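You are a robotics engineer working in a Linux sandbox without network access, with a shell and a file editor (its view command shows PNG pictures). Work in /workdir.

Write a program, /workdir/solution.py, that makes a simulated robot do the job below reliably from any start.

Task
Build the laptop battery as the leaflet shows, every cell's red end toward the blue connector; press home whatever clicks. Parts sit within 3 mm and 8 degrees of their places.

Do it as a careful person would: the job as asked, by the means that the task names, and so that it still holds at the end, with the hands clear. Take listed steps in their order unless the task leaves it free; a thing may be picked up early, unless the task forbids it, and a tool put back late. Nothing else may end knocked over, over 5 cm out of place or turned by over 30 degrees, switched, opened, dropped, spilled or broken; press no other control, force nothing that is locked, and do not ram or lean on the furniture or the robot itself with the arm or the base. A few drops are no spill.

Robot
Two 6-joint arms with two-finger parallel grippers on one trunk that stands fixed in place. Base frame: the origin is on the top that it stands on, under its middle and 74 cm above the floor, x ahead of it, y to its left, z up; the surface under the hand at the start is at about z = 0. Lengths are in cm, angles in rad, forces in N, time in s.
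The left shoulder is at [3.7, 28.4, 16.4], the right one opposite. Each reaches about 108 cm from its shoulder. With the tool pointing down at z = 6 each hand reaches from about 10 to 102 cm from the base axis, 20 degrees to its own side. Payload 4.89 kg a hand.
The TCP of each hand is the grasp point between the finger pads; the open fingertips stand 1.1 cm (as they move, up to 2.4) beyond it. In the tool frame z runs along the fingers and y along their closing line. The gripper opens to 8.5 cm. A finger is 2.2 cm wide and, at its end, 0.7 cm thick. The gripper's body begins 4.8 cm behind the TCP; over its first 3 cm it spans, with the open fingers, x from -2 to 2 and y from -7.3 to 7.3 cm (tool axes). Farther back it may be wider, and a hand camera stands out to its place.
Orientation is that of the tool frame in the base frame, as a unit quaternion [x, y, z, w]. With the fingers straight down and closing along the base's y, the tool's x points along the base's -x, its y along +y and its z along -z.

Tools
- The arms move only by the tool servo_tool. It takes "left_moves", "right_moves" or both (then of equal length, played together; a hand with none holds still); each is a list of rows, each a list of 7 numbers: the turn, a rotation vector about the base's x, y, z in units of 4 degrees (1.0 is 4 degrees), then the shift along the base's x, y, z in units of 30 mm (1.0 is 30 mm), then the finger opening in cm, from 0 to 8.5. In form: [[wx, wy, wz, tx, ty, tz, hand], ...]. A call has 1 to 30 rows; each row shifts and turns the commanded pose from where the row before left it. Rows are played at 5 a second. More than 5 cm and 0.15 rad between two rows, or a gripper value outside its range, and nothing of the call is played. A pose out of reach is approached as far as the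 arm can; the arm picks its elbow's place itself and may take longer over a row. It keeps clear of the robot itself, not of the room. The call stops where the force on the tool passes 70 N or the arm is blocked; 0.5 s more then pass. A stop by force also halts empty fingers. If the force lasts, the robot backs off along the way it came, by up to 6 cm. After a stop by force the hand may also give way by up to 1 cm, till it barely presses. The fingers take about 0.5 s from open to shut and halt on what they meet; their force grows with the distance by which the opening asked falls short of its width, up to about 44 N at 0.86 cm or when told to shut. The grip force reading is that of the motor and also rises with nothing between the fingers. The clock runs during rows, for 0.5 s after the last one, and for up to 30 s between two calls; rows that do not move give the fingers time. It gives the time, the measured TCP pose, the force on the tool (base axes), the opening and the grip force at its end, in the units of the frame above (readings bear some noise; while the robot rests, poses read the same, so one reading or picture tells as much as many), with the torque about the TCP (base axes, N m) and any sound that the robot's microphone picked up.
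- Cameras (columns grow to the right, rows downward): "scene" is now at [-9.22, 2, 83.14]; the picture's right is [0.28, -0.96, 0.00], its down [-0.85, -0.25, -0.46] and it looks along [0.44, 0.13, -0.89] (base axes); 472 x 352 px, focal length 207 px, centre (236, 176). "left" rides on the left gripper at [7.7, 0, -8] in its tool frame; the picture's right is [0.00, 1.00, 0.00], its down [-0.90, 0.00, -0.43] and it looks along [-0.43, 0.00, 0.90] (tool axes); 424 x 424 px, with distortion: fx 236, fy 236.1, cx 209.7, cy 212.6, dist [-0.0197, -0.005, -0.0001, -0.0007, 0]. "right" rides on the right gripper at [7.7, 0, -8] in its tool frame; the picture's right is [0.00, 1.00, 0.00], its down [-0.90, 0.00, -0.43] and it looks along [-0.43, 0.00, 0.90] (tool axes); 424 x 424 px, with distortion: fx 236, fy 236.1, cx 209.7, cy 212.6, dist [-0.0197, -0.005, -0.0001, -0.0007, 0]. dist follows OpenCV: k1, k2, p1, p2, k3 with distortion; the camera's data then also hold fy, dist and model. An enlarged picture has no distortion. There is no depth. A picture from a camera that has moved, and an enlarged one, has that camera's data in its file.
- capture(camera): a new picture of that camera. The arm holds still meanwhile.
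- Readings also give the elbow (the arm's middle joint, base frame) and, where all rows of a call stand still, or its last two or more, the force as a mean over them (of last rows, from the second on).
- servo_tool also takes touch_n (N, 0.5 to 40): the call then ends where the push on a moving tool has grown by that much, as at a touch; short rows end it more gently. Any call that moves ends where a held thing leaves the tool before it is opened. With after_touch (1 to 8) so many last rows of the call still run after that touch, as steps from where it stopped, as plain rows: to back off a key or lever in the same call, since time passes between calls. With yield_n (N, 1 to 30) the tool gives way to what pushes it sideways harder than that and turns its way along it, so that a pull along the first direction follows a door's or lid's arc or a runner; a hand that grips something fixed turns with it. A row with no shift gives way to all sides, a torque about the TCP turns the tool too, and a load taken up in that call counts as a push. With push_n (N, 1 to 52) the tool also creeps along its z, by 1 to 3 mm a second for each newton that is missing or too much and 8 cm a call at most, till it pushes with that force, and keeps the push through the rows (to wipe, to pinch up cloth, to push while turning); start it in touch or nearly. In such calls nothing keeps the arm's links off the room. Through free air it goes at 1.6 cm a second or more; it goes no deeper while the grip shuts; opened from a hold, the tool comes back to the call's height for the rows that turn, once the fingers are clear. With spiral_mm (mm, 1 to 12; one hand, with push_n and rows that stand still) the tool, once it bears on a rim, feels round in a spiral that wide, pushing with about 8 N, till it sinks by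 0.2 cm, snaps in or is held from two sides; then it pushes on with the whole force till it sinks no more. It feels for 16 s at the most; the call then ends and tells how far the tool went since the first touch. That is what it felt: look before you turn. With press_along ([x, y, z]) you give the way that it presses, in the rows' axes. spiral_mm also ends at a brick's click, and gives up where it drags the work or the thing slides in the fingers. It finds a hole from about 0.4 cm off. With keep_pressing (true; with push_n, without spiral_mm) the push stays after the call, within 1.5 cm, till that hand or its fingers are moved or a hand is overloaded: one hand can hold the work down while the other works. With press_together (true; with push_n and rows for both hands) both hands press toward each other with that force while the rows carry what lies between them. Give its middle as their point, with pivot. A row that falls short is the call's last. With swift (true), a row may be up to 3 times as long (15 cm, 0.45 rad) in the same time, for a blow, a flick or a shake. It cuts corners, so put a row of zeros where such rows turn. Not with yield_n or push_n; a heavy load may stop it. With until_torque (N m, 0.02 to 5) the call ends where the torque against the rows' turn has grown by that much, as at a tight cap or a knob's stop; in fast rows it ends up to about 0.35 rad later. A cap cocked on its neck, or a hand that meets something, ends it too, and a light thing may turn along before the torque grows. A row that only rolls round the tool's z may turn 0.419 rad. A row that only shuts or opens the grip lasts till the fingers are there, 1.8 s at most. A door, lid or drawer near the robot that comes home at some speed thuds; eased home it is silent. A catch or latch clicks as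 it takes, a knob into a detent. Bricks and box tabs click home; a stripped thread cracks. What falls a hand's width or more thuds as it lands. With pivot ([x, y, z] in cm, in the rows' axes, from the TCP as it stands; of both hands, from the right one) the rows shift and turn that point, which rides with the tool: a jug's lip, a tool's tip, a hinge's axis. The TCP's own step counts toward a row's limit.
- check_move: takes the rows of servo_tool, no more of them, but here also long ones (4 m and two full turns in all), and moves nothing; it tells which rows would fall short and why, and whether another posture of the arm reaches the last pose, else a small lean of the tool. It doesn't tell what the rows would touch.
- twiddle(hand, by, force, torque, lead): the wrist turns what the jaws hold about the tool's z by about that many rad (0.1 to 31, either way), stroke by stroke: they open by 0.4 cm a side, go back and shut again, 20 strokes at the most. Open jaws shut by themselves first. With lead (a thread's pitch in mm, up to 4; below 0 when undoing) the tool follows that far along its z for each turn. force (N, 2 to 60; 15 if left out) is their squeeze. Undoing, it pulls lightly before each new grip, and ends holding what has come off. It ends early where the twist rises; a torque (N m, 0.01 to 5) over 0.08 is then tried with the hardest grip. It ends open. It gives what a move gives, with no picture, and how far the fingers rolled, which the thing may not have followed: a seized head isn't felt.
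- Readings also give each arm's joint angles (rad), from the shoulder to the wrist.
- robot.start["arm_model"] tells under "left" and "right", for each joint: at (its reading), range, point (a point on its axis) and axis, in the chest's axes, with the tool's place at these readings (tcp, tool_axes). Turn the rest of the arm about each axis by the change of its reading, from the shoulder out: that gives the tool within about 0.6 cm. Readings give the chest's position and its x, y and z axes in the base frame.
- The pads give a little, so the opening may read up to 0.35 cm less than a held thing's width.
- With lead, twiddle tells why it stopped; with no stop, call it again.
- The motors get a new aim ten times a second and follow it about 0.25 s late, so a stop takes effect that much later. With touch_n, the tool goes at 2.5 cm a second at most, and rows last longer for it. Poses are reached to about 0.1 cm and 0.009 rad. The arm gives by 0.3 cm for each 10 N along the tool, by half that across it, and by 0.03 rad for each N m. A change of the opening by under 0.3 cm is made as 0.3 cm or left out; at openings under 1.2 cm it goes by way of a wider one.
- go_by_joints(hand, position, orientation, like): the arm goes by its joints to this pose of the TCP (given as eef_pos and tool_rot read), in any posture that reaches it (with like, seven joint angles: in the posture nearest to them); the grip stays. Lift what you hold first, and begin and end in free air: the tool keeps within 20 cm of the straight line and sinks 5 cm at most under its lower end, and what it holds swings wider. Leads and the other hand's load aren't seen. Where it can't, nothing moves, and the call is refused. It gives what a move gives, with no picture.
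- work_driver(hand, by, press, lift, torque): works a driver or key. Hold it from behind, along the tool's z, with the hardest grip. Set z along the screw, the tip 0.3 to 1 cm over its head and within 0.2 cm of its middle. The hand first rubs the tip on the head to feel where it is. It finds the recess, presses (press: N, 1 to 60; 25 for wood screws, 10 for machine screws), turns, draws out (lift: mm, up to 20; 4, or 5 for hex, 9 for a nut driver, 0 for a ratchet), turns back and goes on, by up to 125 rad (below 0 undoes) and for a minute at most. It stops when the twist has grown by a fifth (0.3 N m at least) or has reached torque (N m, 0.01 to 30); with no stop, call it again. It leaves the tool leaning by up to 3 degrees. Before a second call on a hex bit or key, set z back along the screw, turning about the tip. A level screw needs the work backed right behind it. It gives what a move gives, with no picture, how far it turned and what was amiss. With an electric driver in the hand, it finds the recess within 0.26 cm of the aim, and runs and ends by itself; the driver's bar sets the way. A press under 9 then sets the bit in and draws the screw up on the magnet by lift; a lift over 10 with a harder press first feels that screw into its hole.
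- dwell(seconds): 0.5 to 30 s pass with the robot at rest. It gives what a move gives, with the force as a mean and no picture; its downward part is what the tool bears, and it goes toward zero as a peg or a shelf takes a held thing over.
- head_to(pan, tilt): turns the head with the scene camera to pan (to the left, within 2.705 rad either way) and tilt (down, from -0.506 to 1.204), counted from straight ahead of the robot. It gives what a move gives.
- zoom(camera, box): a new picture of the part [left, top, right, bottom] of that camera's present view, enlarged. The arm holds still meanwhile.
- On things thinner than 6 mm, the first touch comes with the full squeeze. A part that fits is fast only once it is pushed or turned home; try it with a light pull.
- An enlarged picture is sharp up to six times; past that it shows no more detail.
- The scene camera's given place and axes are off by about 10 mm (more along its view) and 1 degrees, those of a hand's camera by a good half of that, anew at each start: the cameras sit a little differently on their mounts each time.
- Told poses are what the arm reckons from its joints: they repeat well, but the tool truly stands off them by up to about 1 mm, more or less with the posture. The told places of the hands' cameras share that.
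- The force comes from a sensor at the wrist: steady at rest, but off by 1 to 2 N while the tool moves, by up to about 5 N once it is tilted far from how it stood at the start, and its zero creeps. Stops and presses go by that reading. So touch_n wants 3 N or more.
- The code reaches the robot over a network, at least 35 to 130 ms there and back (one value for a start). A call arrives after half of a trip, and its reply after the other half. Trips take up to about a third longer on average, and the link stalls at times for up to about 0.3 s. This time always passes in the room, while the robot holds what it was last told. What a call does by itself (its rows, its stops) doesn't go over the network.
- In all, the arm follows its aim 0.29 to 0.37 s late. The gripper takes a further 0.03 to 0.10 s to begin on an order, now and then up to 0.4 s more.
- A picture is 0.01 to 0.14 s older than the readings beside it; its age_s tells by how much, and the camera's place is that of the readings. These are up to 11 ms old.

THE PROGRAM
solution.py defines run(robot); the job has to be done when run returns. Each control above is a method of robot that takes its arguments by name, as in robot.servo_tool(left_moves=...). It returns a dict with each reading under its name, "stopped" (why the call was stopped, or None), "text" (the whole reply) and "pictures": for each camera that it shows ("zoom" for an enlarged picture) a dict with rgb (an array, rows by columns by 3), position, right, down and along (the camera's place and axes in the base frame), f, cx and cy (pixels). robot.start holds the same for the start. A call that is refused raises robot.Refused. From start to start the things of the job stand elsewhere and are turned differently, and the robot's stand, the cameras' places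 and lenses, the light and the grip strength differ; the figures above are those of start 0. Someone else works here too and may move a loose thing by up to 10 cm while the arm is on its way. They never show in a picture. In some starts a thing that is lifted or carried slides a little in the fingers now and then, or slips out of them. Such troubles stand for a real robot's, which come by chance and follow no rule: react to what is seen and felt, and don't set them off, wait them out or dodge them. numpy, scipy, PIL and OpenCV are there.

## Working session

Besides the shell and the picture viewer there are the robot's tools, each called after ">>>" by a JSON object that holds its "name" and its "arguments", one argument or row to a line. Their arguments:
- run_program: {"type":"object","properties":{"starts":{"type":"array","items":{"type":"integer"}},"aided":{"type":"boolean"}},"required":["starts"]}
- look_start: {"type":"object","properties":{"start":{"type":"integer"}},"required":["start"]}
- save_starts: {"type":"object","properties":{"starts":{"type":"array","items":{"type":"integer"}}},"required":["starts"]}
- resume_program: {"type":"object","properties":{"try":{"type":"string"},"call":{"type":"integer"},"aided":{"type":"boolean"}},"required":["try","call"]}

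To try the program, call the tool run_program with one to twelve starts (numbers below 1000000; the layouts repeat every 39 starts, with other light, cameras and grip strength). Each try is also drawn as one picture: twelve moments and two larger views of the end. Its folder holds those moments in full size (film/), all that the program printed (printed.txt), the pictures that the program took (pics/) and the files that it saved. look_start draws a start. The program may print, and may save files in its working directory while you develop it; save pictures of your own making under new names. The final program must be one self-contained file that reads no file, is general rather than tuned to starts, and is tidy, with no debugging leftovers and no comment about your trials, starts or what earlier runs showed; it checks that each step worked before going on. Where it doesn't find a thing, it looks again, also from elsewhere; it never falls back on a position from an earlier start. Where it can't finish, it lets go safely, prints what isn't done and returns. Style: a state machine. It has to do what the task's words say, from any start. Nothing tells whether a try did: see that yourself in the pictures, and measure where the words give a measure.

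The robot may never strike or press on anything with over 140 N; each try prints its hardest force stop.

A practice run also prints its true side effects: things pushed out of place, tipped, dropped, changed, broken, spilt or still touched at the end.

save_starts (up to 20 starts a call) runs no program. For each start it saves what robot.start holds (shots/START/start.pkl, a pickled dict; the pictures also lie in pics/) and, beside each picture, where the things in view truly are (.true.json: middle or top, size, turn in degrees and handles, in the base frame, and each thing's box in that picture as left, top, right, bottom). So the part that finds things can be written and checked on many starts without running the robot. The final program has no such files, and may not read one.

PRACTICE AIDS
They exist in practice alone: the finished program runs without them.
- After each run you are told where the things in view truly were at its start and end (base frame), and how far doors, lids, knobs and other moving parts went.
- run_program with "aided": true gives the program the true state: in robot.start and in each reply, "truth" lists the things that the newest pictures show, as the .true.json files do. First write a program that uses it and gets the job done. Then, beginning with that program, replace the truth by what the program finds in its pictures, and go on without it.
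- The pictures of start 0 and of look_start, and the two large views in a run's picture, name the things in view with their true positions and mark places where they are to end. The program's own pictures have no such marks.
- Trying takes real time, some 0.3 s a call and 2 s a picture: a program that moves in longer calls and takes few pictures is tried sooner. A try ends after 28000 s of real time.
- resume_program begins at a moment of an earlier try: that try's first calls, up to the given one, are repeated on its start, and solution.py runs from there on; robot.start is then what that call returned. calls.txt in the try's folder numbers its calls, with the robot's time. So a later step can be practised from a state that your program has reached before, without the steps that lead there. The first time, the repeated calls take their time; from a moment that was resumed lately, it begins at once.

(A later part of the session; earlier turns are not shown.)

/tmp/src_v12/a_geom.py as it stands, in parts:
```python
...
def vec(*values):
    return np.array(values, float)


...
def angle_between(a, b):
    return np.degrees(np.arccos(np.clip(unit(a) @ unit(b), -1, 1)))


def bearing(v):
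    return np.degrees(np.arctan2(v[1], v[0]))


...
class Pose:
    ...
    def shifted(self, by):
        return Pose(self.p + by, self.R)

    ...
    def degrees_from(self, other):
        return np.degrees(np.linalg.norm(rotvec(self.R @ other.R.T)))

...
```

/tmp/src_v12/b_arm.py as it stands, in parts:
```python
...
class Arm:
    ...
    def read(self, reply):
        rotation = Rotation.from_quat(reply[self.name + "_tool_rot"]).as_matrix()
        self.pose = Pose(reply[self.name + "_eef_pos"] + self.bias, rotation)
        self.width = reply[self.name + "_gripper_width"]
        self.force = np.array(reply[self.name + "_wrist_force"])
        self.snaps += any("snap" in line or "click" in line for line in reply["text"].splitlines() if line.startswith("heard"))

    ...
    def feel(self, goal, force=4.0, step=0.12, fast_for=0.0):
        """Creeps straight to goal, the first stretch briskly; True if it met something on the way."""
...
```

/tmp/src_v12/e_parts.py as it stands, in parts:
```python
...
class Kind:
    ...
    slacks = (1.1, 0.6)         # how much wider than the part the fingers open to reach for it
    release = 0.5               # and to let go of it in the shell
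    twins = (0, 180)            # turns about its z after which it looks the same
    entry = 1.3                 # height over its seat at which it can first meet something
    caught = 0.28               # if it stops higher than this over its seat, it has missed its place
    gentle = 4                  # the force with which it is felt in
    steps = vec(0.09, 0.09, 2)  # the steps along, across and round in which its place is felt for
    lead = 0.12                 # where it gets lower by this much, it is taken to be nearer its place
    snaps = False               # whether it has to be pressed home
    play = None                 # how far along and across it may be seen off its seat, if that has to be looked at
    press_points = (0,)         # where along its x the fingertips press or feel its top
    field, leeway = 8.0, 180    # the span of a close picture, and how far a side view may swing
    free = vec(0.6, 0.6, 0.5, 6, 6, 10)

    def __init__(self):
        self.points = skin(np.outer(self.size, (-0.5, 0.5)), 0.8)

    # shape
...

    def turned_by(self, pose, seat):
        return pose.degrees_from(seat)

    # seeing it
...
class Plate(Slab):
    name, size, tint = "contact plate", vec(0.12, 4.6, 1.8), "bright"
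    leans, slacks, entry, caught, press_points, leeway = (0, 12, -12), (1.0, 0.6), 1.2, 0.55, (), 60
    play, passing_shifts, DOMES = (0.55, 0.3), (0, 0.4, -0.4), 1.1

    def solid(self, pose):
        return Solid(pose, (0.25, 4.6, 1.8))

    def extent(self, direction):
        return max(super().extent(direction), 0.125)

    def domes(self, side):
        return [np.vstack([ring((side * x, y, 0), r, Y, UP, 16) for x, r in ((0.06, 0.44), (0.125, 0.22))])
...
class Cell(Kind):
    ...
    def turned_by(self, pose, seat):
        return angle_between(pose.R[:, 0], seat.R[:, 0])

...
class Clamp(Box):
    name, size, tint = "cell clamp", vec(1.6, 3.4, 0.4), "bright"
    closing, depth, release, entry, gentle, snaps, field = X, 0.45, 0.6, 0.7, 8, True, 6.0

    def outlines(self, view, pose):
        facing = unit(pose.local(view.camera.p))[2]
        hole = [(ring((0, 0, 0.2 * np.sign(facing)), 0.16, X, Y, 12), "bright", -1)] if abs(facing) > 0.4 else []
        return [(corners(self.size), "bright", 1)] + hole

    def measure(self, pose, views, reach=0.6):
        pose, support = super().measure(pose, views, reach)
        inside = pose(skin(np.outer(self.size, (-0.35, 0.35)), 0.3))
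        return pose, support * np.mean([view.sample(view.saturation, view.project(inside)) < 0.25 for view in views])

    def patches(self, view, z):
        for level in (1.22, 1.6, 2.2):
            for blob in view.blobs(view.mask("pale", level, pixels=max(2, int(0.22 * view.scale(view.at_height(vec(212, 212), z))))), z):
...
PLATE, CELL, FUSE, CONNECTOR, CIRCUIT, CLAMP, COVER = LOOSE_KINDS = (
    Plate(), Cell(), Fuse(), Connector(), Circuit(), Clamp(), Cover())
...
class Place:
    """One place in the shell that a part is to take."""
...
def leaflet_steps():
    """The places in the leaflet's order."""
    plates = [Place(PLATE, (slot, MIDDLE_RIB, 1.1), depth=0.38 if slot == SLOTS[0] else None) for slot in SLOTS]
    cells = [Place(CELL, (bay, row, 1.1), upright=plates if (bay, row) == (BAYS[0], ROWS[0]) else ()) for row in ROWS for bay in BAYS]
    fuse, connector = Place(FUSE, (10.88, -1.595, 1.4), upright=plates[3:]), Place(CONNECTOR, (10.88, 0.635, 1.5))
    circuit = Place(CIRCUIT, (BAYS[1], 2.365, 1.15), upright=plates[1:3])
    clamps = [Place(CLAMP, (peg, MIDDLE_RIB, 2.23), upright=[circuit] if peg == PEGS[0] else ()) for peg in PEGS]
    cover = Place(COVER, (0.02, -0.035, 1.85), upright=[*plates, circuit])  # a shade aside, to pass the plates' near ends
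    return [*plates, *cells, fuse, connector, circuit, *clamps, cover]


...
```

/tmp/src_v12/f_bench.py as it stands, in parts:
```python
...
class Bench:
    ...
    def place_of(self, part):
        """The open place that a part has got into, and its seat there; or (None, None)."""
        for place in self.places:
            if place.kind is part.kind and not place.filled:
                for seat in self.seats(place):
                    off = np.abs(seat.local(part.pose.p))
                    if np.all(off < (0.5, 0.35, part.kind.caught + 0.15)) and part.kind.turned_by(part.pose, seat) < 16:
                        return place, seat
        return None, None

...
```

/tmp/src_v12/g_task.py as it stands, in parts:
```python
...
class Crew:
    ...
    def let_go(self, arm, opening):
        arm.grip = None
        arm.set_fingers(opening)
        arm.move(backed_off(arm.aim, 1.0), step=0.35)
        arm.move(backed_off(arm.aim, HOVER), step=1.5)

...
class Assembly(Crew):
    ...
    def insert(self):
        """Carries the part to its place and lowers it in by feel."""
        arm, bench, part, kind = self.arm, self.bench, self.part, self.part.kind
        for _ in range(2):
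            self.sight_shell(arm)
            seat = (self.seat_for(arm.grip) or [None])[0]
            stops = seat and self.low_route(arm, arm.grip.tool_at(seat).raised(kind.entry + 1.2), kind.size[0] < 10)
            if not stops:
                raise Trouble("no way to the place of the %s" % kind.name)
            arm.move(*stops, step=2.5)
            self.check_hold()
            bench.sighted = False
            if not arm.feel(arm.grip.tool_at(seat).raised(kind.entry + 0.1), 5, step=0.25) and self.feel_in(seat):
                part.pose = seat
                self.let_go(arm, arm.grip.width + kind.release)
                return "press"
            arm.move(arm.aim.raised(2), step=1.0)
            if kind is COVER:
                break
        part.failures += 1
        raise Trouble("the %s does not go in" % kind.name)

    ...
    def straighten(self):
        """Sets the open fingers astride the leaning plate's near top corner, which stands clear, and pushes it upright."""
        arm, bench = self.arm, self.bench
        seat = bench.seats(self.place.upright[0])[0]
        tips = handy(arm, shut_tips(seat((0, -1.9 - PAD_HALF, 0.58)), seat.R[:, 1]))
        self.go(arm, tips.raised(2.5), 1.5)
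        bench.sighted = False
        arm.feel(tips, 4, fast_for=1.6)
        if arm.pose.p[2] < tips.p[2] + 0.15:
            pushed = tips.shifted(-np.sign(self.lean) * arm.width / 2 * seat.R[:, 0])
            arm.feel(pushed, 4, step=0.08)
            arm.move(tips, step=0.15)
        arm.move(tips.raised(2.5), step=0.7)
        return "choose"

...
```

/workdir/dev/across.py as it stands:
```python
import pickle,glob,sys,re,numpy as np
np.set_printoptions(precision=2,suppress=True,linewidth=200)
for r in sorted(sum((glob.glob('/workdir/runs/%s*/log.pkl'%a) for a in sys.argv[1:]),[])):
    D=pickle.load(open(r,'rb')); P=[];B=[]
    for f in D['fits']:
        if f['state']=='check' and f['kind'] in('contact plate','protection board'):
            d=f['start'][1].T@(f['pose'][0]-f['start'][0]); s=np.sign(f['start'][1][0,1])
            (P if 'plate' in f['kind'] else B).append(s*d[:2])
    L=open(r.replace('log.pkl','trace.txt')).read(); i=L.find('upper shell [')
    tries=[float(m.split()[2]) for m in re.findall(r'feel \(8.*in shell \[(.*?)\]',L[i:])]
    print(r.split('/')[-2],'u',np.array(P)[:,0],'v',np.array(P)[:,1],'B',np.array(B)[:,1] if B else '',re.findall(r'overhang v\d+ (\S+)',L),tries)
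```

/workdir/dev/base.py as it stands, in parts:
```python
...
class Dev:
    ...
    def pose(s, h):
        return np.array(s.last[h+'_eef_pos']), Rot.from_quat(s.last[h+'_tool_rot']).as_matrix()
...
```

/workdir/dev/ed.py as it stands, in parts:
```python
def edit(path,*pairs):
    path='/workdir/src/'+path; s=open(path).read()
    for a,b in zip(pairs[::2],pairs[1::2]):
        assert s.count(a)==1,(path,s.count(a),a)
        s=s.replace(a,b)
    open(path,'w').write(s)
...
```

```bash
cd /workdir; python3 dev/across.py 064; for r in runs/064*; do echo $r; grep "feel (4\|shell v\|TILT" $r/trace.txt | cut -c1-150; done
```

```text
064_start277 u [-0.13  0.01 -0.11 -0.04] v [0.06 0.05 0.05 0.04] B  [] []
064_start278 u [-0.05  0.01 -0.02  0.06] v [0.06 0.07 0.05 0.08] B  [] []
064_start279 u [ 0.02 -0.04 -0.01 -0.05] v [0.07 0.07 0.03 0.05] B  [] []
064_start280 u [-0.06  0.01 -0.05 -0.02] v [0.06 0.04 0.04 0.05] B  [] []
runs/064_start277
   shell v26 [34.83 10.56  1.04] y-89.81 d[0.01 0.02] [34.8, 10.5, 2.2]
   feel (4,) touch left [-0.03  0.03  0.25] F [ 0.2 -0.1  0.5] w 4.55  in shell [-0.02 -0.03 -0.01] turn [-0.16 -0.   -0.03]
   feel (4,) free left [-0.12  0.04 -0.02] F [-2.7 -1.   0.7] w 4.55  in shell [-0.06  0.15 -0.  ] turn [-0.    0.16 -0.  ]
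   shell v33 [34.86 10.55  1.04] y-90.13 d[0.01 0.04] [34.8, 10.5, 2.2]
   feel (4,) touch left [ 0.02 -0.01  0.28] F [-0.5 -0.4  0.7] w 4.55  in shell [0.   0.02 0.02] turn [ 0.24 -0.08 -0.04]
   feel (4,) touch left [-0.23  0.05  0.  ] F [-0.9 -0.5  0.1] w 4.55  in shell [-0.04  0.08  0.05] turn [-0.16  0.32  0.  ]
   shell v41 [34.9  10.56  1.04] y-89.92 d[-0.01  0.04] [34.9, 10.5, 2.2]
   feel (4,) touch left [-0.06  0.05  0.23] F [ 0.  -0.5 -0.1] w 4.55  in shell [-0.05 -0.07 -0.03] turn [-0.08  0.08  0.08]
   feel (4,) touch left [-0.17  0.05 -0.  ] F [-0.7 -0.6 -0.5] w 4.55  in shell [-0.1   0.05  0.  ] turn [-0.    0.32 -0.08]
   shell v49 [34.9  10.58  1.04] y-90.02 d[-0.02 -0.  ] [34.9, 10.5, 2.2]
   feel (4,) touch left [0.01 0.03 0.31] F [-0.5 -0.7  0.1] w 4.55  in shell [-0.02  0.02  0.05] turn [-0.16 -0.16  0.35]
   feel (4,) touch left [-0.28  0.01 -0.02] F [-0.3 -0.7  0.2] w 4.55  in shell [-0.03  0.03  0.06] turn [-0.    0.16 -0.  ]
   shell v57 [34.9  10.58  1.04] y-90.02 d[0. 0.] [34.9, 10.5, 2.2]
runs/064_start278
   shell v26 [34.77 10.49  1.04] y-89.93 d[-0.01  0.01] [34.8, 10.5, 2.2]
   feel (4,) touch left [-0.02  0.02  0.24] F [0.2 0.2 1. ] w 4.56  in shell [-0.01 -0.02 -0.02] turn [-0.24 -0.08 -0.07]
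   feel (4,) free left [-0.06 -0.01 -0.02] F [-0.2  0.2  1.2] w 4.56  in shell [ 0.    0.07 -0.01] turn [0. 0. 0.]
   shell v33 [34.79 10.48  1.04] y-90.10 d[0.01 0.02] [34.8, 10.5, 2.2]
   feel (4,) touch left [0.02 0.04 0.27] F [-0.3 -0.3  0.4] w 4.56  in shell [-0.03  0.02  0.01] turn [-0.16  0.    0.18]
   feel (4,) free left [-0.1  -0.01 -0.02] F [-3.1  0.5  0.6] w 4.56  in shell [-0.02  0.06  0.02] turn [0.08 0.24 0.08]
   shell v41 [34.82 10.46  1.04] y-90.03 d[0.02 0.03] [34.9, 10.5, 2.2]
   feel (4,) touch left [0.01 0.03 0.31] F [-0.3  0.2  0.9] w 4.56  in shell [-0.03  0.01  0.05] turn [ 0.    0.   -0.13]
   feel (4,) free left [-0.14 -0.01 -0.02] F [-3.6  0.1  0.9] w 4.56  in shell [-0.02  0.02  0.06] turn [ 0.    0.16 -0.  ]
   shell v49 [34.84 10.46  1.04] y-89.99 d[0.   0.01] [34.9, 10.5, 2.2]
   feel (4,) touch left [-0.06 -0.04  0.2 ] F [ 0.  -0.3  0.3] w 4.56  in shell [ 0.05 -0.06 -0.06] turn [-0.24  0.08  0.08]
   feel (4,) free left [-0.07 -0.01 -0.03] F [-1.2 -0.2 -0.2] w 4.56  in shell [ 0.06  0.02 -0.06] turn [-0.08  0.08  0.08]
   shell v57 [34.83 10.47  1.04] y-90.03 d[-0.01 -0.  ] [34.9, 10.5, 2.2]
runs/064_start279
   shell v26 [34.77 10.44  1.02] y-90.02 d[ 0.02 -0.01] [34.8, 10.5, 2.2]
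   feel (4,) touch left [ 0.04 -0.    0.29] F [0.9 0.  1.7] w 4.56  in shell [0.01 0.05 0.03] turn [-0.08 -0.24  0.18]
   feel (4,) touch left [-0.21  0.02 -0.02] F [-0.2 -0.1  0.8] w 4.56  in shell [-0.01  0.13  0.04] turn [-0.    0.16 -0.  ]
   shell v33 [34.82 10.44  1.02] y-90.09 d[-0.    0.05] [34.8, 10.5, 2.2]
   feel (4,) touch left [-0.02 -0.03  0.27] F [0.5 0.1 1. ] w 4.56  in shell [ 0.03 -0.01  0.01] turn [-0.08 -0.24  0.01]
   feel (4,) touch left [-0.21  0.01 -0.03] F [0.1 0.  0.6] w 4.56  in shell [0.03 0.07 0.01] turn [-0.16  0.32 -0.08]
   shell v41 [34.86 10.43  1.02] y-89.95 d[0.01 0.04] [34.9, 10.5, 2.2]
   feel (4,) touch left [0.06 0.05 0.27] F [0.7 0.1 0.8] w 4.56  in shell [-0.06  0.08  0.01] turn [ 0.16 -0.32  0.28]
   feel (4,) touch left [-0.28  0.01 -0.01] F [-0.8  0.4  0.5] w 4.56  in shell [-0.06  0.09  0.03] turn [-0.08  0.08 -0.  ]
   shell v49 [34.86 10.44  1.02] y-90.06 d[-0.01  0.  ] [34.9, 10.5, 2.2]
   feel (4,) touch left [0.01 0.03 0.25] F [-0.7  0.2  1.9] w 4.56  in shell [-0.02  0.   -0.01] turn [-0.08  0.24  0.22]
   feel (4,) touch left [-0.25  0.01 -0.03] F [-1.8  0.1  1. ] w 4.56  in shell [-0.03  0.05 -0.01] turn [0. 0. 0.]
   shell v57 [34.86 10.44  1.02] y-89.95 d[-0.   -0.01] [34.9, 10.5, 2.2]
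runs/064_start280
   shell v26 [34.74  5.55  1.07] y-89.98 d[0.01 0.02] [34.8, 5.5, 2.2]
   feel (4,) touch left [-0.02  0.02  0.26] F [-0.3  0.2  0.5] w 4.56  in shell [-0.01 -0.02  0.  ] turn [-0.16 -0.   -0.02]
   feel (4,) free left [-0.02 -0.   -0.05] F [-1.5 -0.1  0.2] w 4.56  in shell [-0.02  0.11 -0.02] turn [ 0.08  0.08 -0.  ]
   shell v33 [34.77  5.56  1.07] y-90.12 d[-0.01  0.03] [34.8, 5.5, 2.2]
   feel (4,) touch left [ 0.05 -0.02  0.27] F [-0.4  0.2  0.6] w 4.56  in shell [0.02 0.04 0.01] turn [0.08 0.24 0.29]
   feel (4,) free left [-0.1   0.   -0.03] F [-3.3  0.1  0.8] w 4.56  in shell [0.02 0.09 0.01] turn [-0.    0.16  0.  ]
   shell v41 [34.82  5.55  1.07] y-89.92 d[0.01 0.05] [34.9, 5.5, 2.2]
   feel (4,) touch left [0.03 0.05 0.23] F [-0.7  0.4  0.3] w 4.56  in shell [-0.04  0.03 -0.03] turn [-0.24  0.08 -0.17]
   feel (4,) free left [-0.11 -0.   -0.03] F [-4.1  0.   0.8] w 4.56  in shell [-0.04  0.06 -0.03] turn [-0.08  0.24 -0.08]
   shell v49 [34.82  5.53  1.07] y-89.98 d[ 0.02 -0.  ] [34.9, 5.5, 2.2]
   feel (4,) touch left [-0.03  0.    0.25] F [-0.2  0.2  0.3] w 4.56  in shell [-0.   -0.03 -0.01] turn [ 0.    0.   -0.18]
   feel (4,) free left [-0.07  0.01 -0.01] F [-3.9  0.   0.6] w 4.56  in shell [-0.01  0.04  0.01] turn [ 0.    0.16 -0.  ]
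   shell v57 [34.82  5.55  1.07] y-90.05 d[-0.02 -0.  ] [34.9, 5.5, 2.2]
```

```bash
cd /workdir; grep -n "turned_by" src/*.py; python3 - <<'E'
exec(open('dev/ed.py').read())
edit('e_parts.py',
'''    snaps = False               # whether it has to be pressed home
''','''    slide = 0                   # how far it is then slid toward the far side, out of the way of the upper shell's wall
    snaps = False               # whether it has to be pressed home
''',
'''    def turned_by(self, pose, seat):
        return pose.degrees_from(seat)
''','''    def aligned(self, pose, seat):
        """Whether it lies so nearly square to a seat that it comes right when it is pressed."""
        return pose.degrees_from(seat) < 16
''',
'''    def turned_by(self, pose, seat):
        return angle_between(pose.R[:, 0], seat.R[:, 0])
''','''    def aligned(self, pose, seat):
        return angle_between(pose.R[:, 0], seat.R[:, 0]) < 16
''',
'''    play, passing_shifts, DOMES = (0.55, 0.3), (0, 0.4, -0.4), 1.1
''','''    slide, play, passing_shifts, DOMES = 0.17, (0.55, 0.3), (0, 0.4, -0.4), 1.1
''',
'''X, 0.45, 0.6, 0.7, 8, True, 6.0

''','''X, 0.45, 0.6, 0.7, 8, True, 6.0

    def aligned(self, pose, seat):
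        """Its round peg does not turn it square."""
        return super().aligned(pose, seat) and abs(bearing(pose.R[:, 0] @ seat.R)) < 4

''',
'''    cover = Place(COVER, (0.02, -0.035, 1.85), upright=[*plates, circuit])  # a shade aside, to pass the plates' near ends
''','''    cover = Place(COVER, (0.02, 0, 1.85), upright=[*plates, circuit])
''')
edit('f_bench.py','part.kind.turned_by(part.pose, seat) < 16','part.kind.aligned(part.pose, seat)')
edit('g_task.py',
'''                part.pose = seat
                self.let_go(''','''                if kind.slide:
                    arm.feel(arm.aim.shifted(kind.slide * bench.shell.R[:, 1]), 4, step=0.06)
                part.pose = seat
                self.let_go(''',
'''            pushed = tips.shifted(-np.sign(self.lean) * arm.width / 2 * seat.R[:, 0])
            arm.feel(pushed, 4, step=0.08)
''','''            arm.feel(tips.shifted(seat.R @ vec(-np.sign(self.lean) * arm.width / 2, 0.1, 0)), 4, step=0.08)
''')
E
./build.sh; cat src/a_geom.py | sed -n 1,137p
```

```text
src/e_parts.py:111:    def turned_by(self, pose, seat):
src/e_parts.py:323:    def turned_by(self, pose, seat):
src/f_bench.py:80:                    if np.all(off < (0.5, 0.35, part.kind.caught + 0.15)) and part.kind.turned_by(part.pose, seat) < 16:
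unused globals []
attrs never used []
lines 2615 longest 145
"""Builds the laptop battery of the leaflet.  Lengths are in cm, forces in N, angles in degrees unless said."""
from functools import lru_cache
from itertools import chain, combinations, islice, product

import cv2
import numpy as np
from scipy.ndimage import gaussian_filter1d, map_coordinates
from scipy.optimize import least_squares
from scipy.spatial import ConvexHull
from scipy.spatial.transform import Rotation

# ---------------------------------------------------------------- geometry

X, Y, UP = np.eye(3)
DOWN = np.diag([-1.0, 1.0, -1.0])


def vec(*values):
    return np.array(values, float)


def unit(v):
    return v / np.linalg.norm(v)


def turn(axis, degrees):
    return Rotation.from_rotvec(unit(np.asarray(axis, float)) * np.radians(degrees)).as_matrix()


def rotvec(matrix):
    return Rotation.from_matrix(matrix).as_rotvec()


def angle_between(a, b):
    return np.degrees(np.arccos(np.clip(unit(a) @ unit(b), -1, 1)))


def bearing(v):
    return np.degrees(np.arctan2(v[1], v[0]))


def square_to(v, normal):
    """The unit vector nearest to v that is square to a unit normal."""
    return unit(v - (v @ normal) * normal)


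def wrap(degrees, period=360):
    return (degrees + period / 2) % period - period / 2


def axes(x, z):
    """Right-handed axes with z as given and x as near to the given one as can be."""
    z = unit(np.asarray(z, float))
    y = unit(np.cross(z, x))
    return np.column_stack([np.cross(y, z), y, z])


class Pose:
    """A place and three axes."""

    def __init__(self, p, R=np.eye(3)):
        self.p, self.R = np.array(p, float), np.array(R, float)

    def __call__(self, points):
        return np.asarray(points, float) @ self.R.T + self.p

    def __matmul__(self, other):
        return Pose(self(other.p), self.R @ other.R)

    def local(self, points):
        return (np.asarray(points, float) - self.p) @ self.R

    def inverse(self):
        return Pose(-self.p @ self.R, self.R.T)

    def shifted(self, by):
        return Pose(self.p + by, self.R)

    def raised(self, by):
        return self.shifted(UP * by)

    def turned(self, rotation, about):
        return Pose(about + rotation @ (self.p - about), rotation @ self.R)

    def degrees_from(self, other):
        return np.degrees(np.linalg.norm(rotvec(self.R @ other.R.T)))

    def cm_from(self, other):
        return np.linalg.norm(self.p - other.p)


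def flat_pose(p, yaw):
    return Pose(p, turn(UP, yaw))


def spin(axis, degrees):
    return Pose((0, 0, 0), turn(axis, degrees))


class Solid:
    """A box, or a cylinder along its own x, that the arms keep clear of."""

    def __init__(self, pose, size, cylinder=False):
        self.pose, self.half, self.cylinder = pose, np.asarray(size, float) / 2, cylinder

    def distance(self, points):
        q = np.abs(self.pose.local(np.atleast_2d(points)))
        if self.cylinder:
            q = np.column_stack([q[:, 0], np.hypot(q[:, 1], q[:, 2])]) - self.half[:2]
        else:
            q = q - self.half
        return np.linalg.norm(np.maximum(q, 0), axis=1) + np.minimum(q.max(axis=1), 0)

    def corners(self, margin=0.0):
        return self.pose(corners(2 * (self.half + margin)))


def corners(size, middle=(0, 0, 0)):
    return np.array(list(product((-0.5, 0.5), repeat=3))) * size + middle


def bevelled(size, bevel):
    return np.vstack([corners(size - 2 * bevel * (1 - axis)) for axis in np.eye(3)])


def ring(middle, radius, a, b, count=24):
    t = np.linspace(0, 2 * np.pi, count, endpoint=False)[:, None]
    return np.asarray(middle) + radius * (np.cos(t) * a + np.sin(t) * b)


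def skin(ranges, step):
    """Points all over the faces of the box that spans these ranges."""
    ticks = [np.linspace(lo, hi, int(np.ceil(abs(hi - lo) / step)) + 1) for lo, hi in ranges]
    grid = np.stack(np.meshgrid(*ticks, indexing="ij"), axis=-1)
    outside = np.ones(grid.shape[:3], bool)
    outside[1:-1, 1:-1, 1:-1] = False
    return grid[outside]
```

>>> {"name": "run_program", "arguments": {
  "starts": [289,290,291,292,293,294,295,296,297,298,299,300],
  "aided": true
}}

```text
start 289: the program ran to its end; ended at 1239 s after 980 calls; force stops 0; side effects: none; picture: runs/065_start289/film.png
truly, at the start (base frame, cm): green battery cell middle [27.3, 34.0, 2.1], turned 76.0 degrees; green battery cell middle [25.5, 49.8, 0.9], turned 179.0 degrees; green battery cell middle [22.1, 33.8, 1.9], turned -118.0 degrees; green battery cell middle [51.9, 28.5, 0.9], turned -91.0 degrees; green battery cell middle [41.0, 39.6, 1.9], turned -91.0 degrees; green battery cell middle [42.9, 31.7, 1.9], turned -13.0 degrees; protection board middle [26.8, 10.5, 2.0], turned -90.0 degrees; cell clamp middle [36.5, -7.5, 2.0], turned -82.0 degrees; cell clamp middle [36.5, -12.7, 2.0], turned -100.0 degrees; cell clamp middle [36.5, -17.9, 2.0], turned -86.0 degrees; connector block middle [45.7, -6.4, 1.6], turned 107.0 degrees; thermal fuse middle [45.8, -20.8, 1.4], turned -131.0 degrees; upper battery shell middle [44.5, 10.5, 1.8], turned -90.0 degrees; battery leaflet middle [62.4, 9.9, 13.3], turned -91.0 degrees; lower battery shell middle [34.8, 10.5, 2.2], turned -90.0 degrees; grey job board middle [35.3, 10.5, 1.0], turned -90.0 degrees
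truly, at the end (base frame, cm): contact plate middle [34.6, 1.2, 2.1], turned -89.0 degrees; green battery cell middle [35.8, 11.5, 2.1], turned -90.0 degrees; green battery cell middle [33.5, 11.6, 2.1], turned -90.0 degrees; green battery cell middle [35.7, 18.3, 2.1], turned -90.0 degrees; connector block middle [35.5, -0.3, 2.5], turned 90.0 degrees; upper battery shell middle [34.9, 10.6, 2.8], turned -90.0 degrees
real 1449 s | 15 seen, off: [] | 3 notes: pick: the part slipped out of the fingers | The connector is not where it was expected. | The battery is built.

start 290: the program ran to its end; ended at 1279 s after 969 calls; force stops 0; side effects: none; picture: runs/065_start290/film.png
truly, at the start (base frame, cm): green battery cell middle [42.9, 32.1, 1.9], turned -1.0 degrees; green battery cell middle [40.7, 26.4, 1.9], turned 132.0 degrees; cell clamp middle [31.5, -12.5, 2.0], turned -82.0 degrees; cell clamp middle [31.5, -17.7, 2.0], turned -100.0 degrees; cell clamp middle [31.5, -22.9, 2.0], turned -86.0 degrees; connector block middle [44.8, 7.1, 1.1], turned 1.0 degrees; thermal fuse middle [49.7, -23.5, 0.4], turned 98.0 degrees; upper battery shell middle [39.5, 5.5, 1.8], turned -90.0 degrees; battery leaflet middle [57.3, 2.0, 13.3], turned -90.0 degrees; lower battery shell middle [29.8, 5.5, 2.2], turned -90.0 degrees; grey job board middle [30.3, 5.5, 1.0], turned -90.0 degrees
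truly, at the end (base frame, cm): contact plate middle [29.6, -3.8, 2.1], turned -89.0 degrees; green battery cell middle [28.5, 13.4, 2.1], turned -90.0 degrees; green battery cell middle [30.7, 6.5, 2.1], turned -90.0 degrees; connector block middle [30.5, -5.3, 2.5], turned 90.0 degrees; upper battery shell middle [29.9, 5.6, 2.8], turned -90.0 degrees
real 1517 s | 17 seen, off: [] | 3 notes: The cell clamp is not where it was expected. | The upper shell is not where it was expected. | The battery is built.

start 291: the program ran to its end; ended at 1304 s after 1018 calls; force stops 0; side effects: none; picture: runs/065_start291/film.png
truly, at the start (base frame, cm): contact plate middle [28.3, -7.0, 1.9], turned -90.0 degrees; contact plate middle [28.3, -10.8, 1.9], turned -90.0 degrees; contact plate middle [28.3, -14.6, 1.9], turned -90.0 degrees; contact plate middle [28.3, -18.4, 1.9], turned -90.0 degrees; green battery cell middle [43.7, 34.3, 1.9], turned -127.0 degrees; green battery cell middle [33.2, 28.7, 1.9], turned -90.0 degrees; green battery cell middle [41.8, 44.8, 1.9], turned -100.0 degrees; green battery cell middle [38.6, 28.7, 1.9], turned -90.0 degrees; cell clamp middle [36.5, -7.5, 2.0], turned -82.0 degrees; cell clamp middle [36.5, -12.7, 2.0], turned -100.0 degrees; cell clamp middle [36.5, -17.9, 2.0], turned -86.0 degrees; connector block middle [43.2, -7.4, 1.6], turned 107.0 degrees; thermal fuse middle [47.3, -24.6, 0.4], turned 56.0 degrees; upper battery shell middle [44.5, 10.5, 1.8], turned -90.0 degrees; battery leaflet middle [62.8, 7.6, 13.3], turned -88.0 degrees; lower battery shell middle [34.8, 10.5, 2.2], turned -90.0 degrees
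truly, at the end (base frame, cm): contact plate middle [34.7, 21.8, 2.1], turned -90.0 degrees; contact plate middle [34.6, 14.9, 2.1], turned -91.0 degrees; contact plate middle [34.7, 1.2, 2.1], turned -90.0 degrees; green battery cell middle [33.5, 11.5, 2.1], turned -90.0 degrees; green battery cell middle [33.6, 18.4, 2.1], turned -90.0 degrees; green battery cell middle [35.7, 4.5, 2.1], turned -91.0 degrees; green battery cell middle [35.8, 18.3, 2.1], turned -90.0 degrees; green battery cell middle [33.5, 4.5, 2.1], turned -90.0 degrees; green battery cell middle [35.7, 11.5, 2.1], turned -90.0 degrees; protection board middle [37.3, 11.5, 2.1], turned -90.0 degrees; connector block middle [35.5, -0.3, 2.5], turned -90.0 degrees; upper battery shell middle [34.9, 10.6, 2.8], turned -90.0 degrees
real 1537 s | 16 seen, off: [] | 3 notes: The thermal fuse is not where it was expected. | The cell clamp is not where it was expected. | The battery is built.

start 292: the program ran to its end; ended at 1243 s after 982 calls; force stops 0; side effects: none; picture: runs/065_start292/film.png
truly, at the start (base frame, cm): green battery cell middle [20.9, 30.8, 1.9], turned 92.0 degrees; green battery cell middle [26.4, 39.2, 1.9], turned -5.0 degrees; green battery cell middle [48.6, 28.4, 0.9], turned -138.0 degrees; green battery cell middle [28.2, 23.7, 1.9], turned -90.0 degrees; green battery cell middle [33.2, 37.7, 1.9], turned -77.0 degrees; green battery cell middle [37.6, 23.7, 1.9], turned 167.0 degrees; protection board middle [21.8, 5.5, 2.0], turned -90.0 degrees; thermal fuse middle [40.4, -24.3, 1.4], turned -3.0 degrees; upper battery shell middle [39.5, 5.5, 1.8], turned -90.0 degrees; battery leaflet middle [56.1, -1.2, 13.3], turned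 -90.0 degrees; lower battery shell middle [29.8, 5.5, 2.2], turned -90.0 degrees; grey job board middle [30.3, 5.5, 1.0], turned -90.0 degrees
truly, at the end (base frame, cm): contact plate middle [29.7, -3.9, 2.1], turned -90.0 degrees; green battery cell middle [28.5, 13.3, 2.1], turned -90.0 degrees; green battery cell middle [30.7, 6.5, 2.1], turned -90.0 degrees; connector block middle [30.5, -5.3, 2.5], turned -90.0 degrees; upper battery shell middle [29.9, 5.6, 2.8], turned -90.0 degrees
real 1565 s | 15 seen, off: [] | 2 notes: The cell clamp is not where it was expected. | The battery is built.

start 293: the program ran to its end; ended at 1376 s after 1026 calls; force stops 0; side effects: none; picture: runs/065_start293/film.png
truly, at the start (base frame, cm): green battery cell middle [19.4, 29.3, 1.9], turned 169.0 degrees; green battery cell middle [17.2, -2.8, 1.9], turned -68.0 degrees; green battery cell middle [23.2, 36.6, 2.0], turned -119.0 degrees; green battery cell middle [40.0, 25.6, 1.9], turned -113.0 degrees; green battery cell middle [27.0, 20.2, 1.9], turned 177.0 degrees; green battery cell middle [33.6, 23.7, 1.9], turned -90.0 degrees; protection board middle [21.8, 5.5, 2.0], turned -90.0 degrees; cell clamp middle [31.5, -12.5, 2.0], turned -82.0 degrees; cell clamp middle [31.5, -17.7, 2.0], turned -100.0 degrees; cell clamp middle [31.5, -22.9, 2.0], turned -86.0 degrees; connector block middle [36.5, -11.7, 1.6], turned 146.0 degrees; thermal fuse middle [42.6, -32.8, 0.4], turned -28.0 degrees; upper battery shell middle [39.5, 5.5, 1.8], turned -90.0 degrees; battery leaflet middle [56.8, 7.0, 13.3], turned -87.0 degrees; lower battery shell middle [29.8, 5.5, 2.2], turned -90.0 degrees; grey job board middle [30.3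, 5.5, 1.0], turned -90.0 degrees
truly, at the end (base frame, cm): contact plate middle [29.7, -3.9, 2.1], turned -90.0 degrees; green battery cell middle [28.5, 13.3, 2.1], turned -90.0 degrees; connector block middle [30.5, -5.3, 2.5], turned -90.0 degrees; upper battery shell middle [29.9, 5.6, 2.8], turned -90.0 degrees
real 1663 s | 17 seen, off: [] | 3 notes: insert: the part slipped out of the fingers | The upper shell is not where it was expected. | The battery is built.

start 294: the program ran to its end; ended at 1377 s after 1093 calls; force stops 0; side effects: none; picture: runs/065_start294/film.png
truly, at the start (base frame, cm): green battery cell middle [20.6, 38.4, 1.9], turned 143.0 degrees; green battery cell middle [16.1, -2.4, 1.7], turned 24.0 degrees; green battery cell middle [17.4, 25.2, 1.9], turned 138.0 degrees; green battery cell middle [28.2, 23.7, 1.9], turned -90.0 degrees; green battery cell middle [41.0, 35.2, 1.9], turned -42.0 degrees; green battery cell middle [33.6, 23.7, 1.9], turned -90.0 degrees; protection board middle [21.8, 5.5, 2.0], turned -90.0 degrees; connector block middle [43.4, -10.1, 1.6], turned 20.0 degrees; thermal fuse middle [45.6, -15.8, 0.4], turned -9.0 degrees; upper battery shell middle [39.5, 5.5, 1.8], turned -90.0 degrees; battery leaflet middle [56.3, 5.5, 13.3], turned -90.0 degrees; lower battery shell middle [29.8, 5.5, 2.2], turned -90.0 degrees; grey job board middle [30.3, 5.5, 1.0], turned -90.0 degrees
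truly, at the end (base frame, cm): contact plate middle [29.5, -3.8, 2.1], turned -90.0 degrees; green battery cell middle [28.4, 6.4, 2.1], turned -90.0 degrees; green battery cell middle [30.7, -0.4, 2.1], turned -90.0 degrees; connector block middle [30.4, -5.3, 2.5], turned -90.0 degrees; upper battery shell middle [29.8, 5.6, 2.8], turned -90.0 degrees
real 1687 s | 15 seen, off: [] | 3 notes: pick: the cell seems to have moved | insert: the part slipped out of the fingers | The battery is built.

start 295: the program ran to its end; ended at 1416 s after 1121 calls; force stops 0; side effects: none; picture: runs/065_start295/film.png
truly, at the start (base frame, cm): green battery cell middle [18.5, 37.3, 1.9], turned -122.0 degrees; green battery cell middle [8.9, -2.2, 0.9], turned -114.0 degrees; green battery cell middle [17.6, 29.4, 1.9], turned 83.0 degrees; green battery cell middle [31.8, 21.9, 1.9], turned 39.0 degrees; green battery cell middle [36.8, 35.4, 1.9], turned 140.0 degrees; green battery cell middle [40.5, 25.0, 1.9], turned -62.0 degrees; protection board middle [21.8, 5.5, 2.0], turned -90.0 degrees; thermal fuse middle [50.4, -20.0, 0.4], turned -82.0 degrees; upper battery shell middle [39.5, 5.5, 1.8], turned -90.0 degrees; battery leaflet middle [56.0, 4.6, 13.3], turned -89.0 degrees; lower battery shell middle [29.8, 5.5, 2.2], turned -90.0 degrees; grey job board middle [30.3, 5.5, 1.0], turned -90.0 degrees
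truly, at the end (base frame, cm): contact plate middle [29.6, 16.8, 2.1], turned -91.0 degrees; contact plate middle [29.7, 3.1, 2.1], turned -91.0 degrees; contact plate middle [29.6, -3.8, 2.1], turned -90.0 degrees; green battery cell middle [30.7, -0.3, 2.1], turned -90.0 degrees; green battery cell middle [28.5, 13.5, 2.1], turned -90.0 degrees; green battery cell middle [30.7, 13.3, 2.1], turned -90.0 degrees; green battery cell middle [30.8, 6.5, 2.1], turned -90.0 degrees; protection board middle [32.2, 6.4, 2.1], turned -90.0 degrees; cell clamp middle [29.6, 11.4, 3.2], turned -90.0 degrees; cell clamp middle [29.6, 4.5, 3.2], turned -90.0 degrees; cell clamp middle [29.6, -2.4, 3.2], turned -90.0 degrees; connector block middle [30.5, -5.3, 2.5], turned -90.0 degrees; upper battery shell middle [29.9, 5.6, 2.8], turned -90.0 degrees
real 1718 s | 17 seen, off: [] | 4 notes: pick: the cell seems to have moved | The cell clamp is not where it was expected. | The cell clamp is not where it was expected. | The battery is built.

start 296: the program ran to its end; ended at 1272 s after 941 calls; force stops 0; side effects: none; picture: runs/065_start296/film.png
truly, at the start (base frame, cm): green battery cell middle [44.2, 36.2, 1.9], turned -109.0 degrees; green battery cell middle [26.8, 37.3, 2.1], turned -86.0 degrees; green battery cell middle [28.0, 28.8, 1.9], turned -33.0 degrees; green battery cell middle [44.2, 26.2, 1.9], turned -131.0 degrees; green battery cell middle [51.3, 34.8, 0.9], turned 93.0 degrees; green battery cell middle [38.6, 28.7, 1.9], turned -90.0 degrees; cell clamp middle [36.5, -7.5, 2.0], turned -82.0 degrees; connector block middle [49.5, -10.6, 1.2], turned -3.0 degrees; thermal fuse middle [48.4, -21.6, 1.4],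 turned -21.0 degrees; upper battery shell middle [44.6, 8.9, 1.8], turned 79.0 degrees; battery leaflet middle [62.5, 11.6, 13.3], turned -89.0 degrees; lower battery shell middle [34.8, 10.5, 2.2], turned -90.0 degrees; grey job board middle [35.3, 10.5, 1.0], turned -90.0 degrees; orange cloth middle [33.8, -48.1, 1.7], its own corners [[31.4, -44.2, 0.1], [26.1, -51.9, 0.3], [36.8, -56.6, 0.1], [44.6, -39.0, 0.1]], 29% lying open
truly, at the end (base frame, cm): contact plate middle [34.7, 1.1, 2.1], turned -90.0 degrees; green battery cell middle [33.5, 18.3, 2.1], turned -90.0 degrees; green battery cell middle [33.5, 11.4, 2.1], turned -90.0 degrees; green battery cell middle [35.8, 4.5, 2.1], turned -90.0 degrees; green battery cell middle [35.7, 18.4, 2.1], turned -90.0 degrees; green battery cell middle [33.6, 4.6, 2.1], turned -90.0 degrees; green battery cell middle [35.7, 11.4, 2.1], turned -90.0 degrees; cell clamp middle [34.6, 16.4, 3.2], turned -90.0 degrees; connector block middle [35.5, -0.3, 2.5], turned -90.0 degrees; upper battery shell middle [34.9, 10.6, 2.8], turned -90.0 degrees
real 1465 s | 15 seen, off: [] | 2 notes: The cell clamp is not where it was expected. | The battery is built.

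start 297: the program ran to its end; ended at 1314 s after 994 calls; force stops 0; side effects: none; picture: runs/065_start297/film.png
truly, at the start (base frame, cm): contact plate middle [28.3, -12.0, 1.9], turned -90.0 degrees; contact plate middle [28.3, -15.8, 1.9], turned -90.0 degrees; green battery cell middle [43.8, 39.9, 1.8], turned -83.0 degrees; green battery cell middle [42.3, 20.4, 1.9], turned 11.0 degrees; cell clamp middle [36.5, -12.5, 2.0], turned -82.0 degrees; cell clamp middle [36.5, -17.7, 2.0], turned -100.0 degrees; cell clamp middle [36.5, -22.9, 2.0], turned -86.0 degrees; connector block middle [47.5, -13.1, 1.6], turned 30.0 degrees; thermal fuse middle [57.4, -28.1, 0.4], turned 78.0 degrees; upper battery shell middle [44.5, 5.5, 1.8], turned -90.0 degrees; battery leaflet middle [61.4, -2.2, 13.3], turned -87.0 degrees; lower battery shell middle [34.8, 5.5, 2.2], turned -90.0 degrees; grey job board middle [35.3, 5.5, 1.0], turned -90.0 degrees
truly, at the end (base frame, cm): contact plate middle [34.6, 16.8, 2.1], turned -89.0 degrees; contact plate middle [34.6, 9.9, 2.1], turned -90.0 degrees; contact plate middle [34.6, 3.0, 2.1], turned -89.0 degrees; contact plate middle [34.7, -3.8, 2.1], turned -91.0 degrees; green battery cell middle [35.7, 13.3, 2.1], turned -90.0 degrees; green battery cell middle [35.8, -0.4, 2.1], turned -90.0 degrees; protection board middle [37.2, 6.5, 2.1], turned 90.0 degrees; cell clamp middle [34.6, 11.3, 3.2], turned -90.0 degrees; cell clamp middle [34.6, 4.5, 3.2], turned -90.0 degrees; cell clamp middle [34.6, -2.4, 3.2], turned -90.0 degrees; connector block middle [35.5, -5.3, 2.5], turned -90.0 degrees; upper battery shell middle [34.9, 5.6, 2.8], turned -90.0 degrees
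real 1549 s | 17 seen, off: [] | 2 notes: The protection board is not where it was expected. | The battery is built.

start 298: the program ran to its end; ended at 1377 s after 1049 calls; force stops 0; side effects: none; picture: runs/065_start298/film.png
truly, at the start (base frame, cm): green battery cell middle [38.7, 44.0, 1.9], turned 88.0 degrees; green battery cell middle [43.6, 38.5, 1.9], turned 111.0 degrees; green battery cell middle [44.5, 27.2, 1.9], turned -68.0 degrees; cell clamp middle [36.5, -7.5, 2.0], turned -82.0 degrees; cell clamp middle [36.5, -12.7, 2.0], turned -100.0 degrees; cell clamp middle [36.5, -17.9, 2.0], turned -86.0 degrees; connector block middle [40.4, -4.0, 1.6], turned 47.0 degrees; thermal fuse middle [42.6, -31.4, 0.4], turned -30.0 degrees; upper battery shell middle [44.5, 10.5, 1.8], turned -90.0 degrees; battery leaflet middle [62.7, 11.2, 13.3], turned -90.0 degrees; lower battery shell middle [34.8, 10.5, 2.2], turned -90.0 degrees; grey job board middle [35.3, 10.5, 1.0], turned -90.0 degrees
truly, at the end (base frame, cm): contact plate middle [34.6, 1.2, 2.1], turned -90.0 degrees; green battery cell middle [33.5, 11.5, 2.1], turned -90.0 degrees; green battery cell middle [35.8, 4.6, 2.1], turned -90.0 degrees; green battery cell middle [35.7, 11.5, 2.1], turned -90.0 degrees; cell clamp middle [34.6, 16.4, 3.2], turned -90.0 degrees; connector block middle [35.5, -0.3, 2.5], turned 90.0 degrees; upper battery shell middle [34.8, 10.6, 2.8], turned -90.0 degrees
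real 1629 s | 15 seen, off: [] | 1 notes: The battery is built.

start 299: the program ran to its end; ended at 1256 s after 976 calls; force stops 0; side effects: none; picture: runs/065_start299/film.png
truly, at the start (base frame, cm): green battery cell middle [53.1, 36.6, 0.9], turned 115.0 degrees; connector block middle [41.7, -11.6, 1.6], turned 112.0 degrees; upper battery shell middle [39.5, 5.5, 1.8], turned -90.0 degrees; battery leaflet middle [56.5, 3.5, 13.3], turned -87.0 degrees
truly, at the end (base frame, cm): contact plate middle [29.7, -3.9, 2.1], turned -90.0 degrees; green battery cell middle [28.6, -0.3, 2.1], turned -90.0 degrees; connector block middle [30.5, -5.3, 2.5], turned 90.0 degrees; upper battery shell middle [29.9, 5.6, 2.8], turned -90.0 degrees
real 1529 s | 15 seen, off: [] | 3 notes: The thermal fuse is not where it was expected. | The cell clamp is not where it was expected. | The battery is built.

start 300: the program ran to its end; ended at 1241 s after 996 calls; force stops 0; side effects: none; picture: runs/065_start300/film.png
truly, at the start (base frame, cm): green battery cell middle [47.6, 28.6, 1.9], turned -126.0 degrees; cell clamp middle [36.5, -7.5, 2.0], turned -82.0 degrees; cell clamp middle [36.5, -12.7, 2.0], turned -100.0 degrees; cell clamp middle [36.5, -17.9, 2.0], turned -86.0 degrees; connector block middle [47.2, -7.7, 1.6], turned -103.0 degrees; thermal fuse middle [56.0, -15.3, 0.4], turned 158.0 degrees; upper battery shell middle [44.5, 10.5, 1.8], turned -90.0 degrees; battery leaflet middle [62.1, 12.4, 13.3], turned -88.0 degrees; lower battery shell middle [34.8, 10.5, 2.2], turned -90.0 degrees; grey job board middle [35.3, 10.5, 1.0], turned -90.0 degrees
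truly, at the end (base frame, cm): contact plate middle [34.6, 1.2, 2.1], turned -89.0 degrees; green battery cell middle [35.7, 11.4, 2.1], turned -90.0 degrees; connector block middle [35.5, -0.3, 2.5], turned -90.0 degrees; upper battery shell middle [34.9, 10.6, 2.8], turned -90.0 degrees
real 1462 s | 15 seen, off: [] | 2 notes: insert: the part slipped out of the fingers | The battery is built.
```

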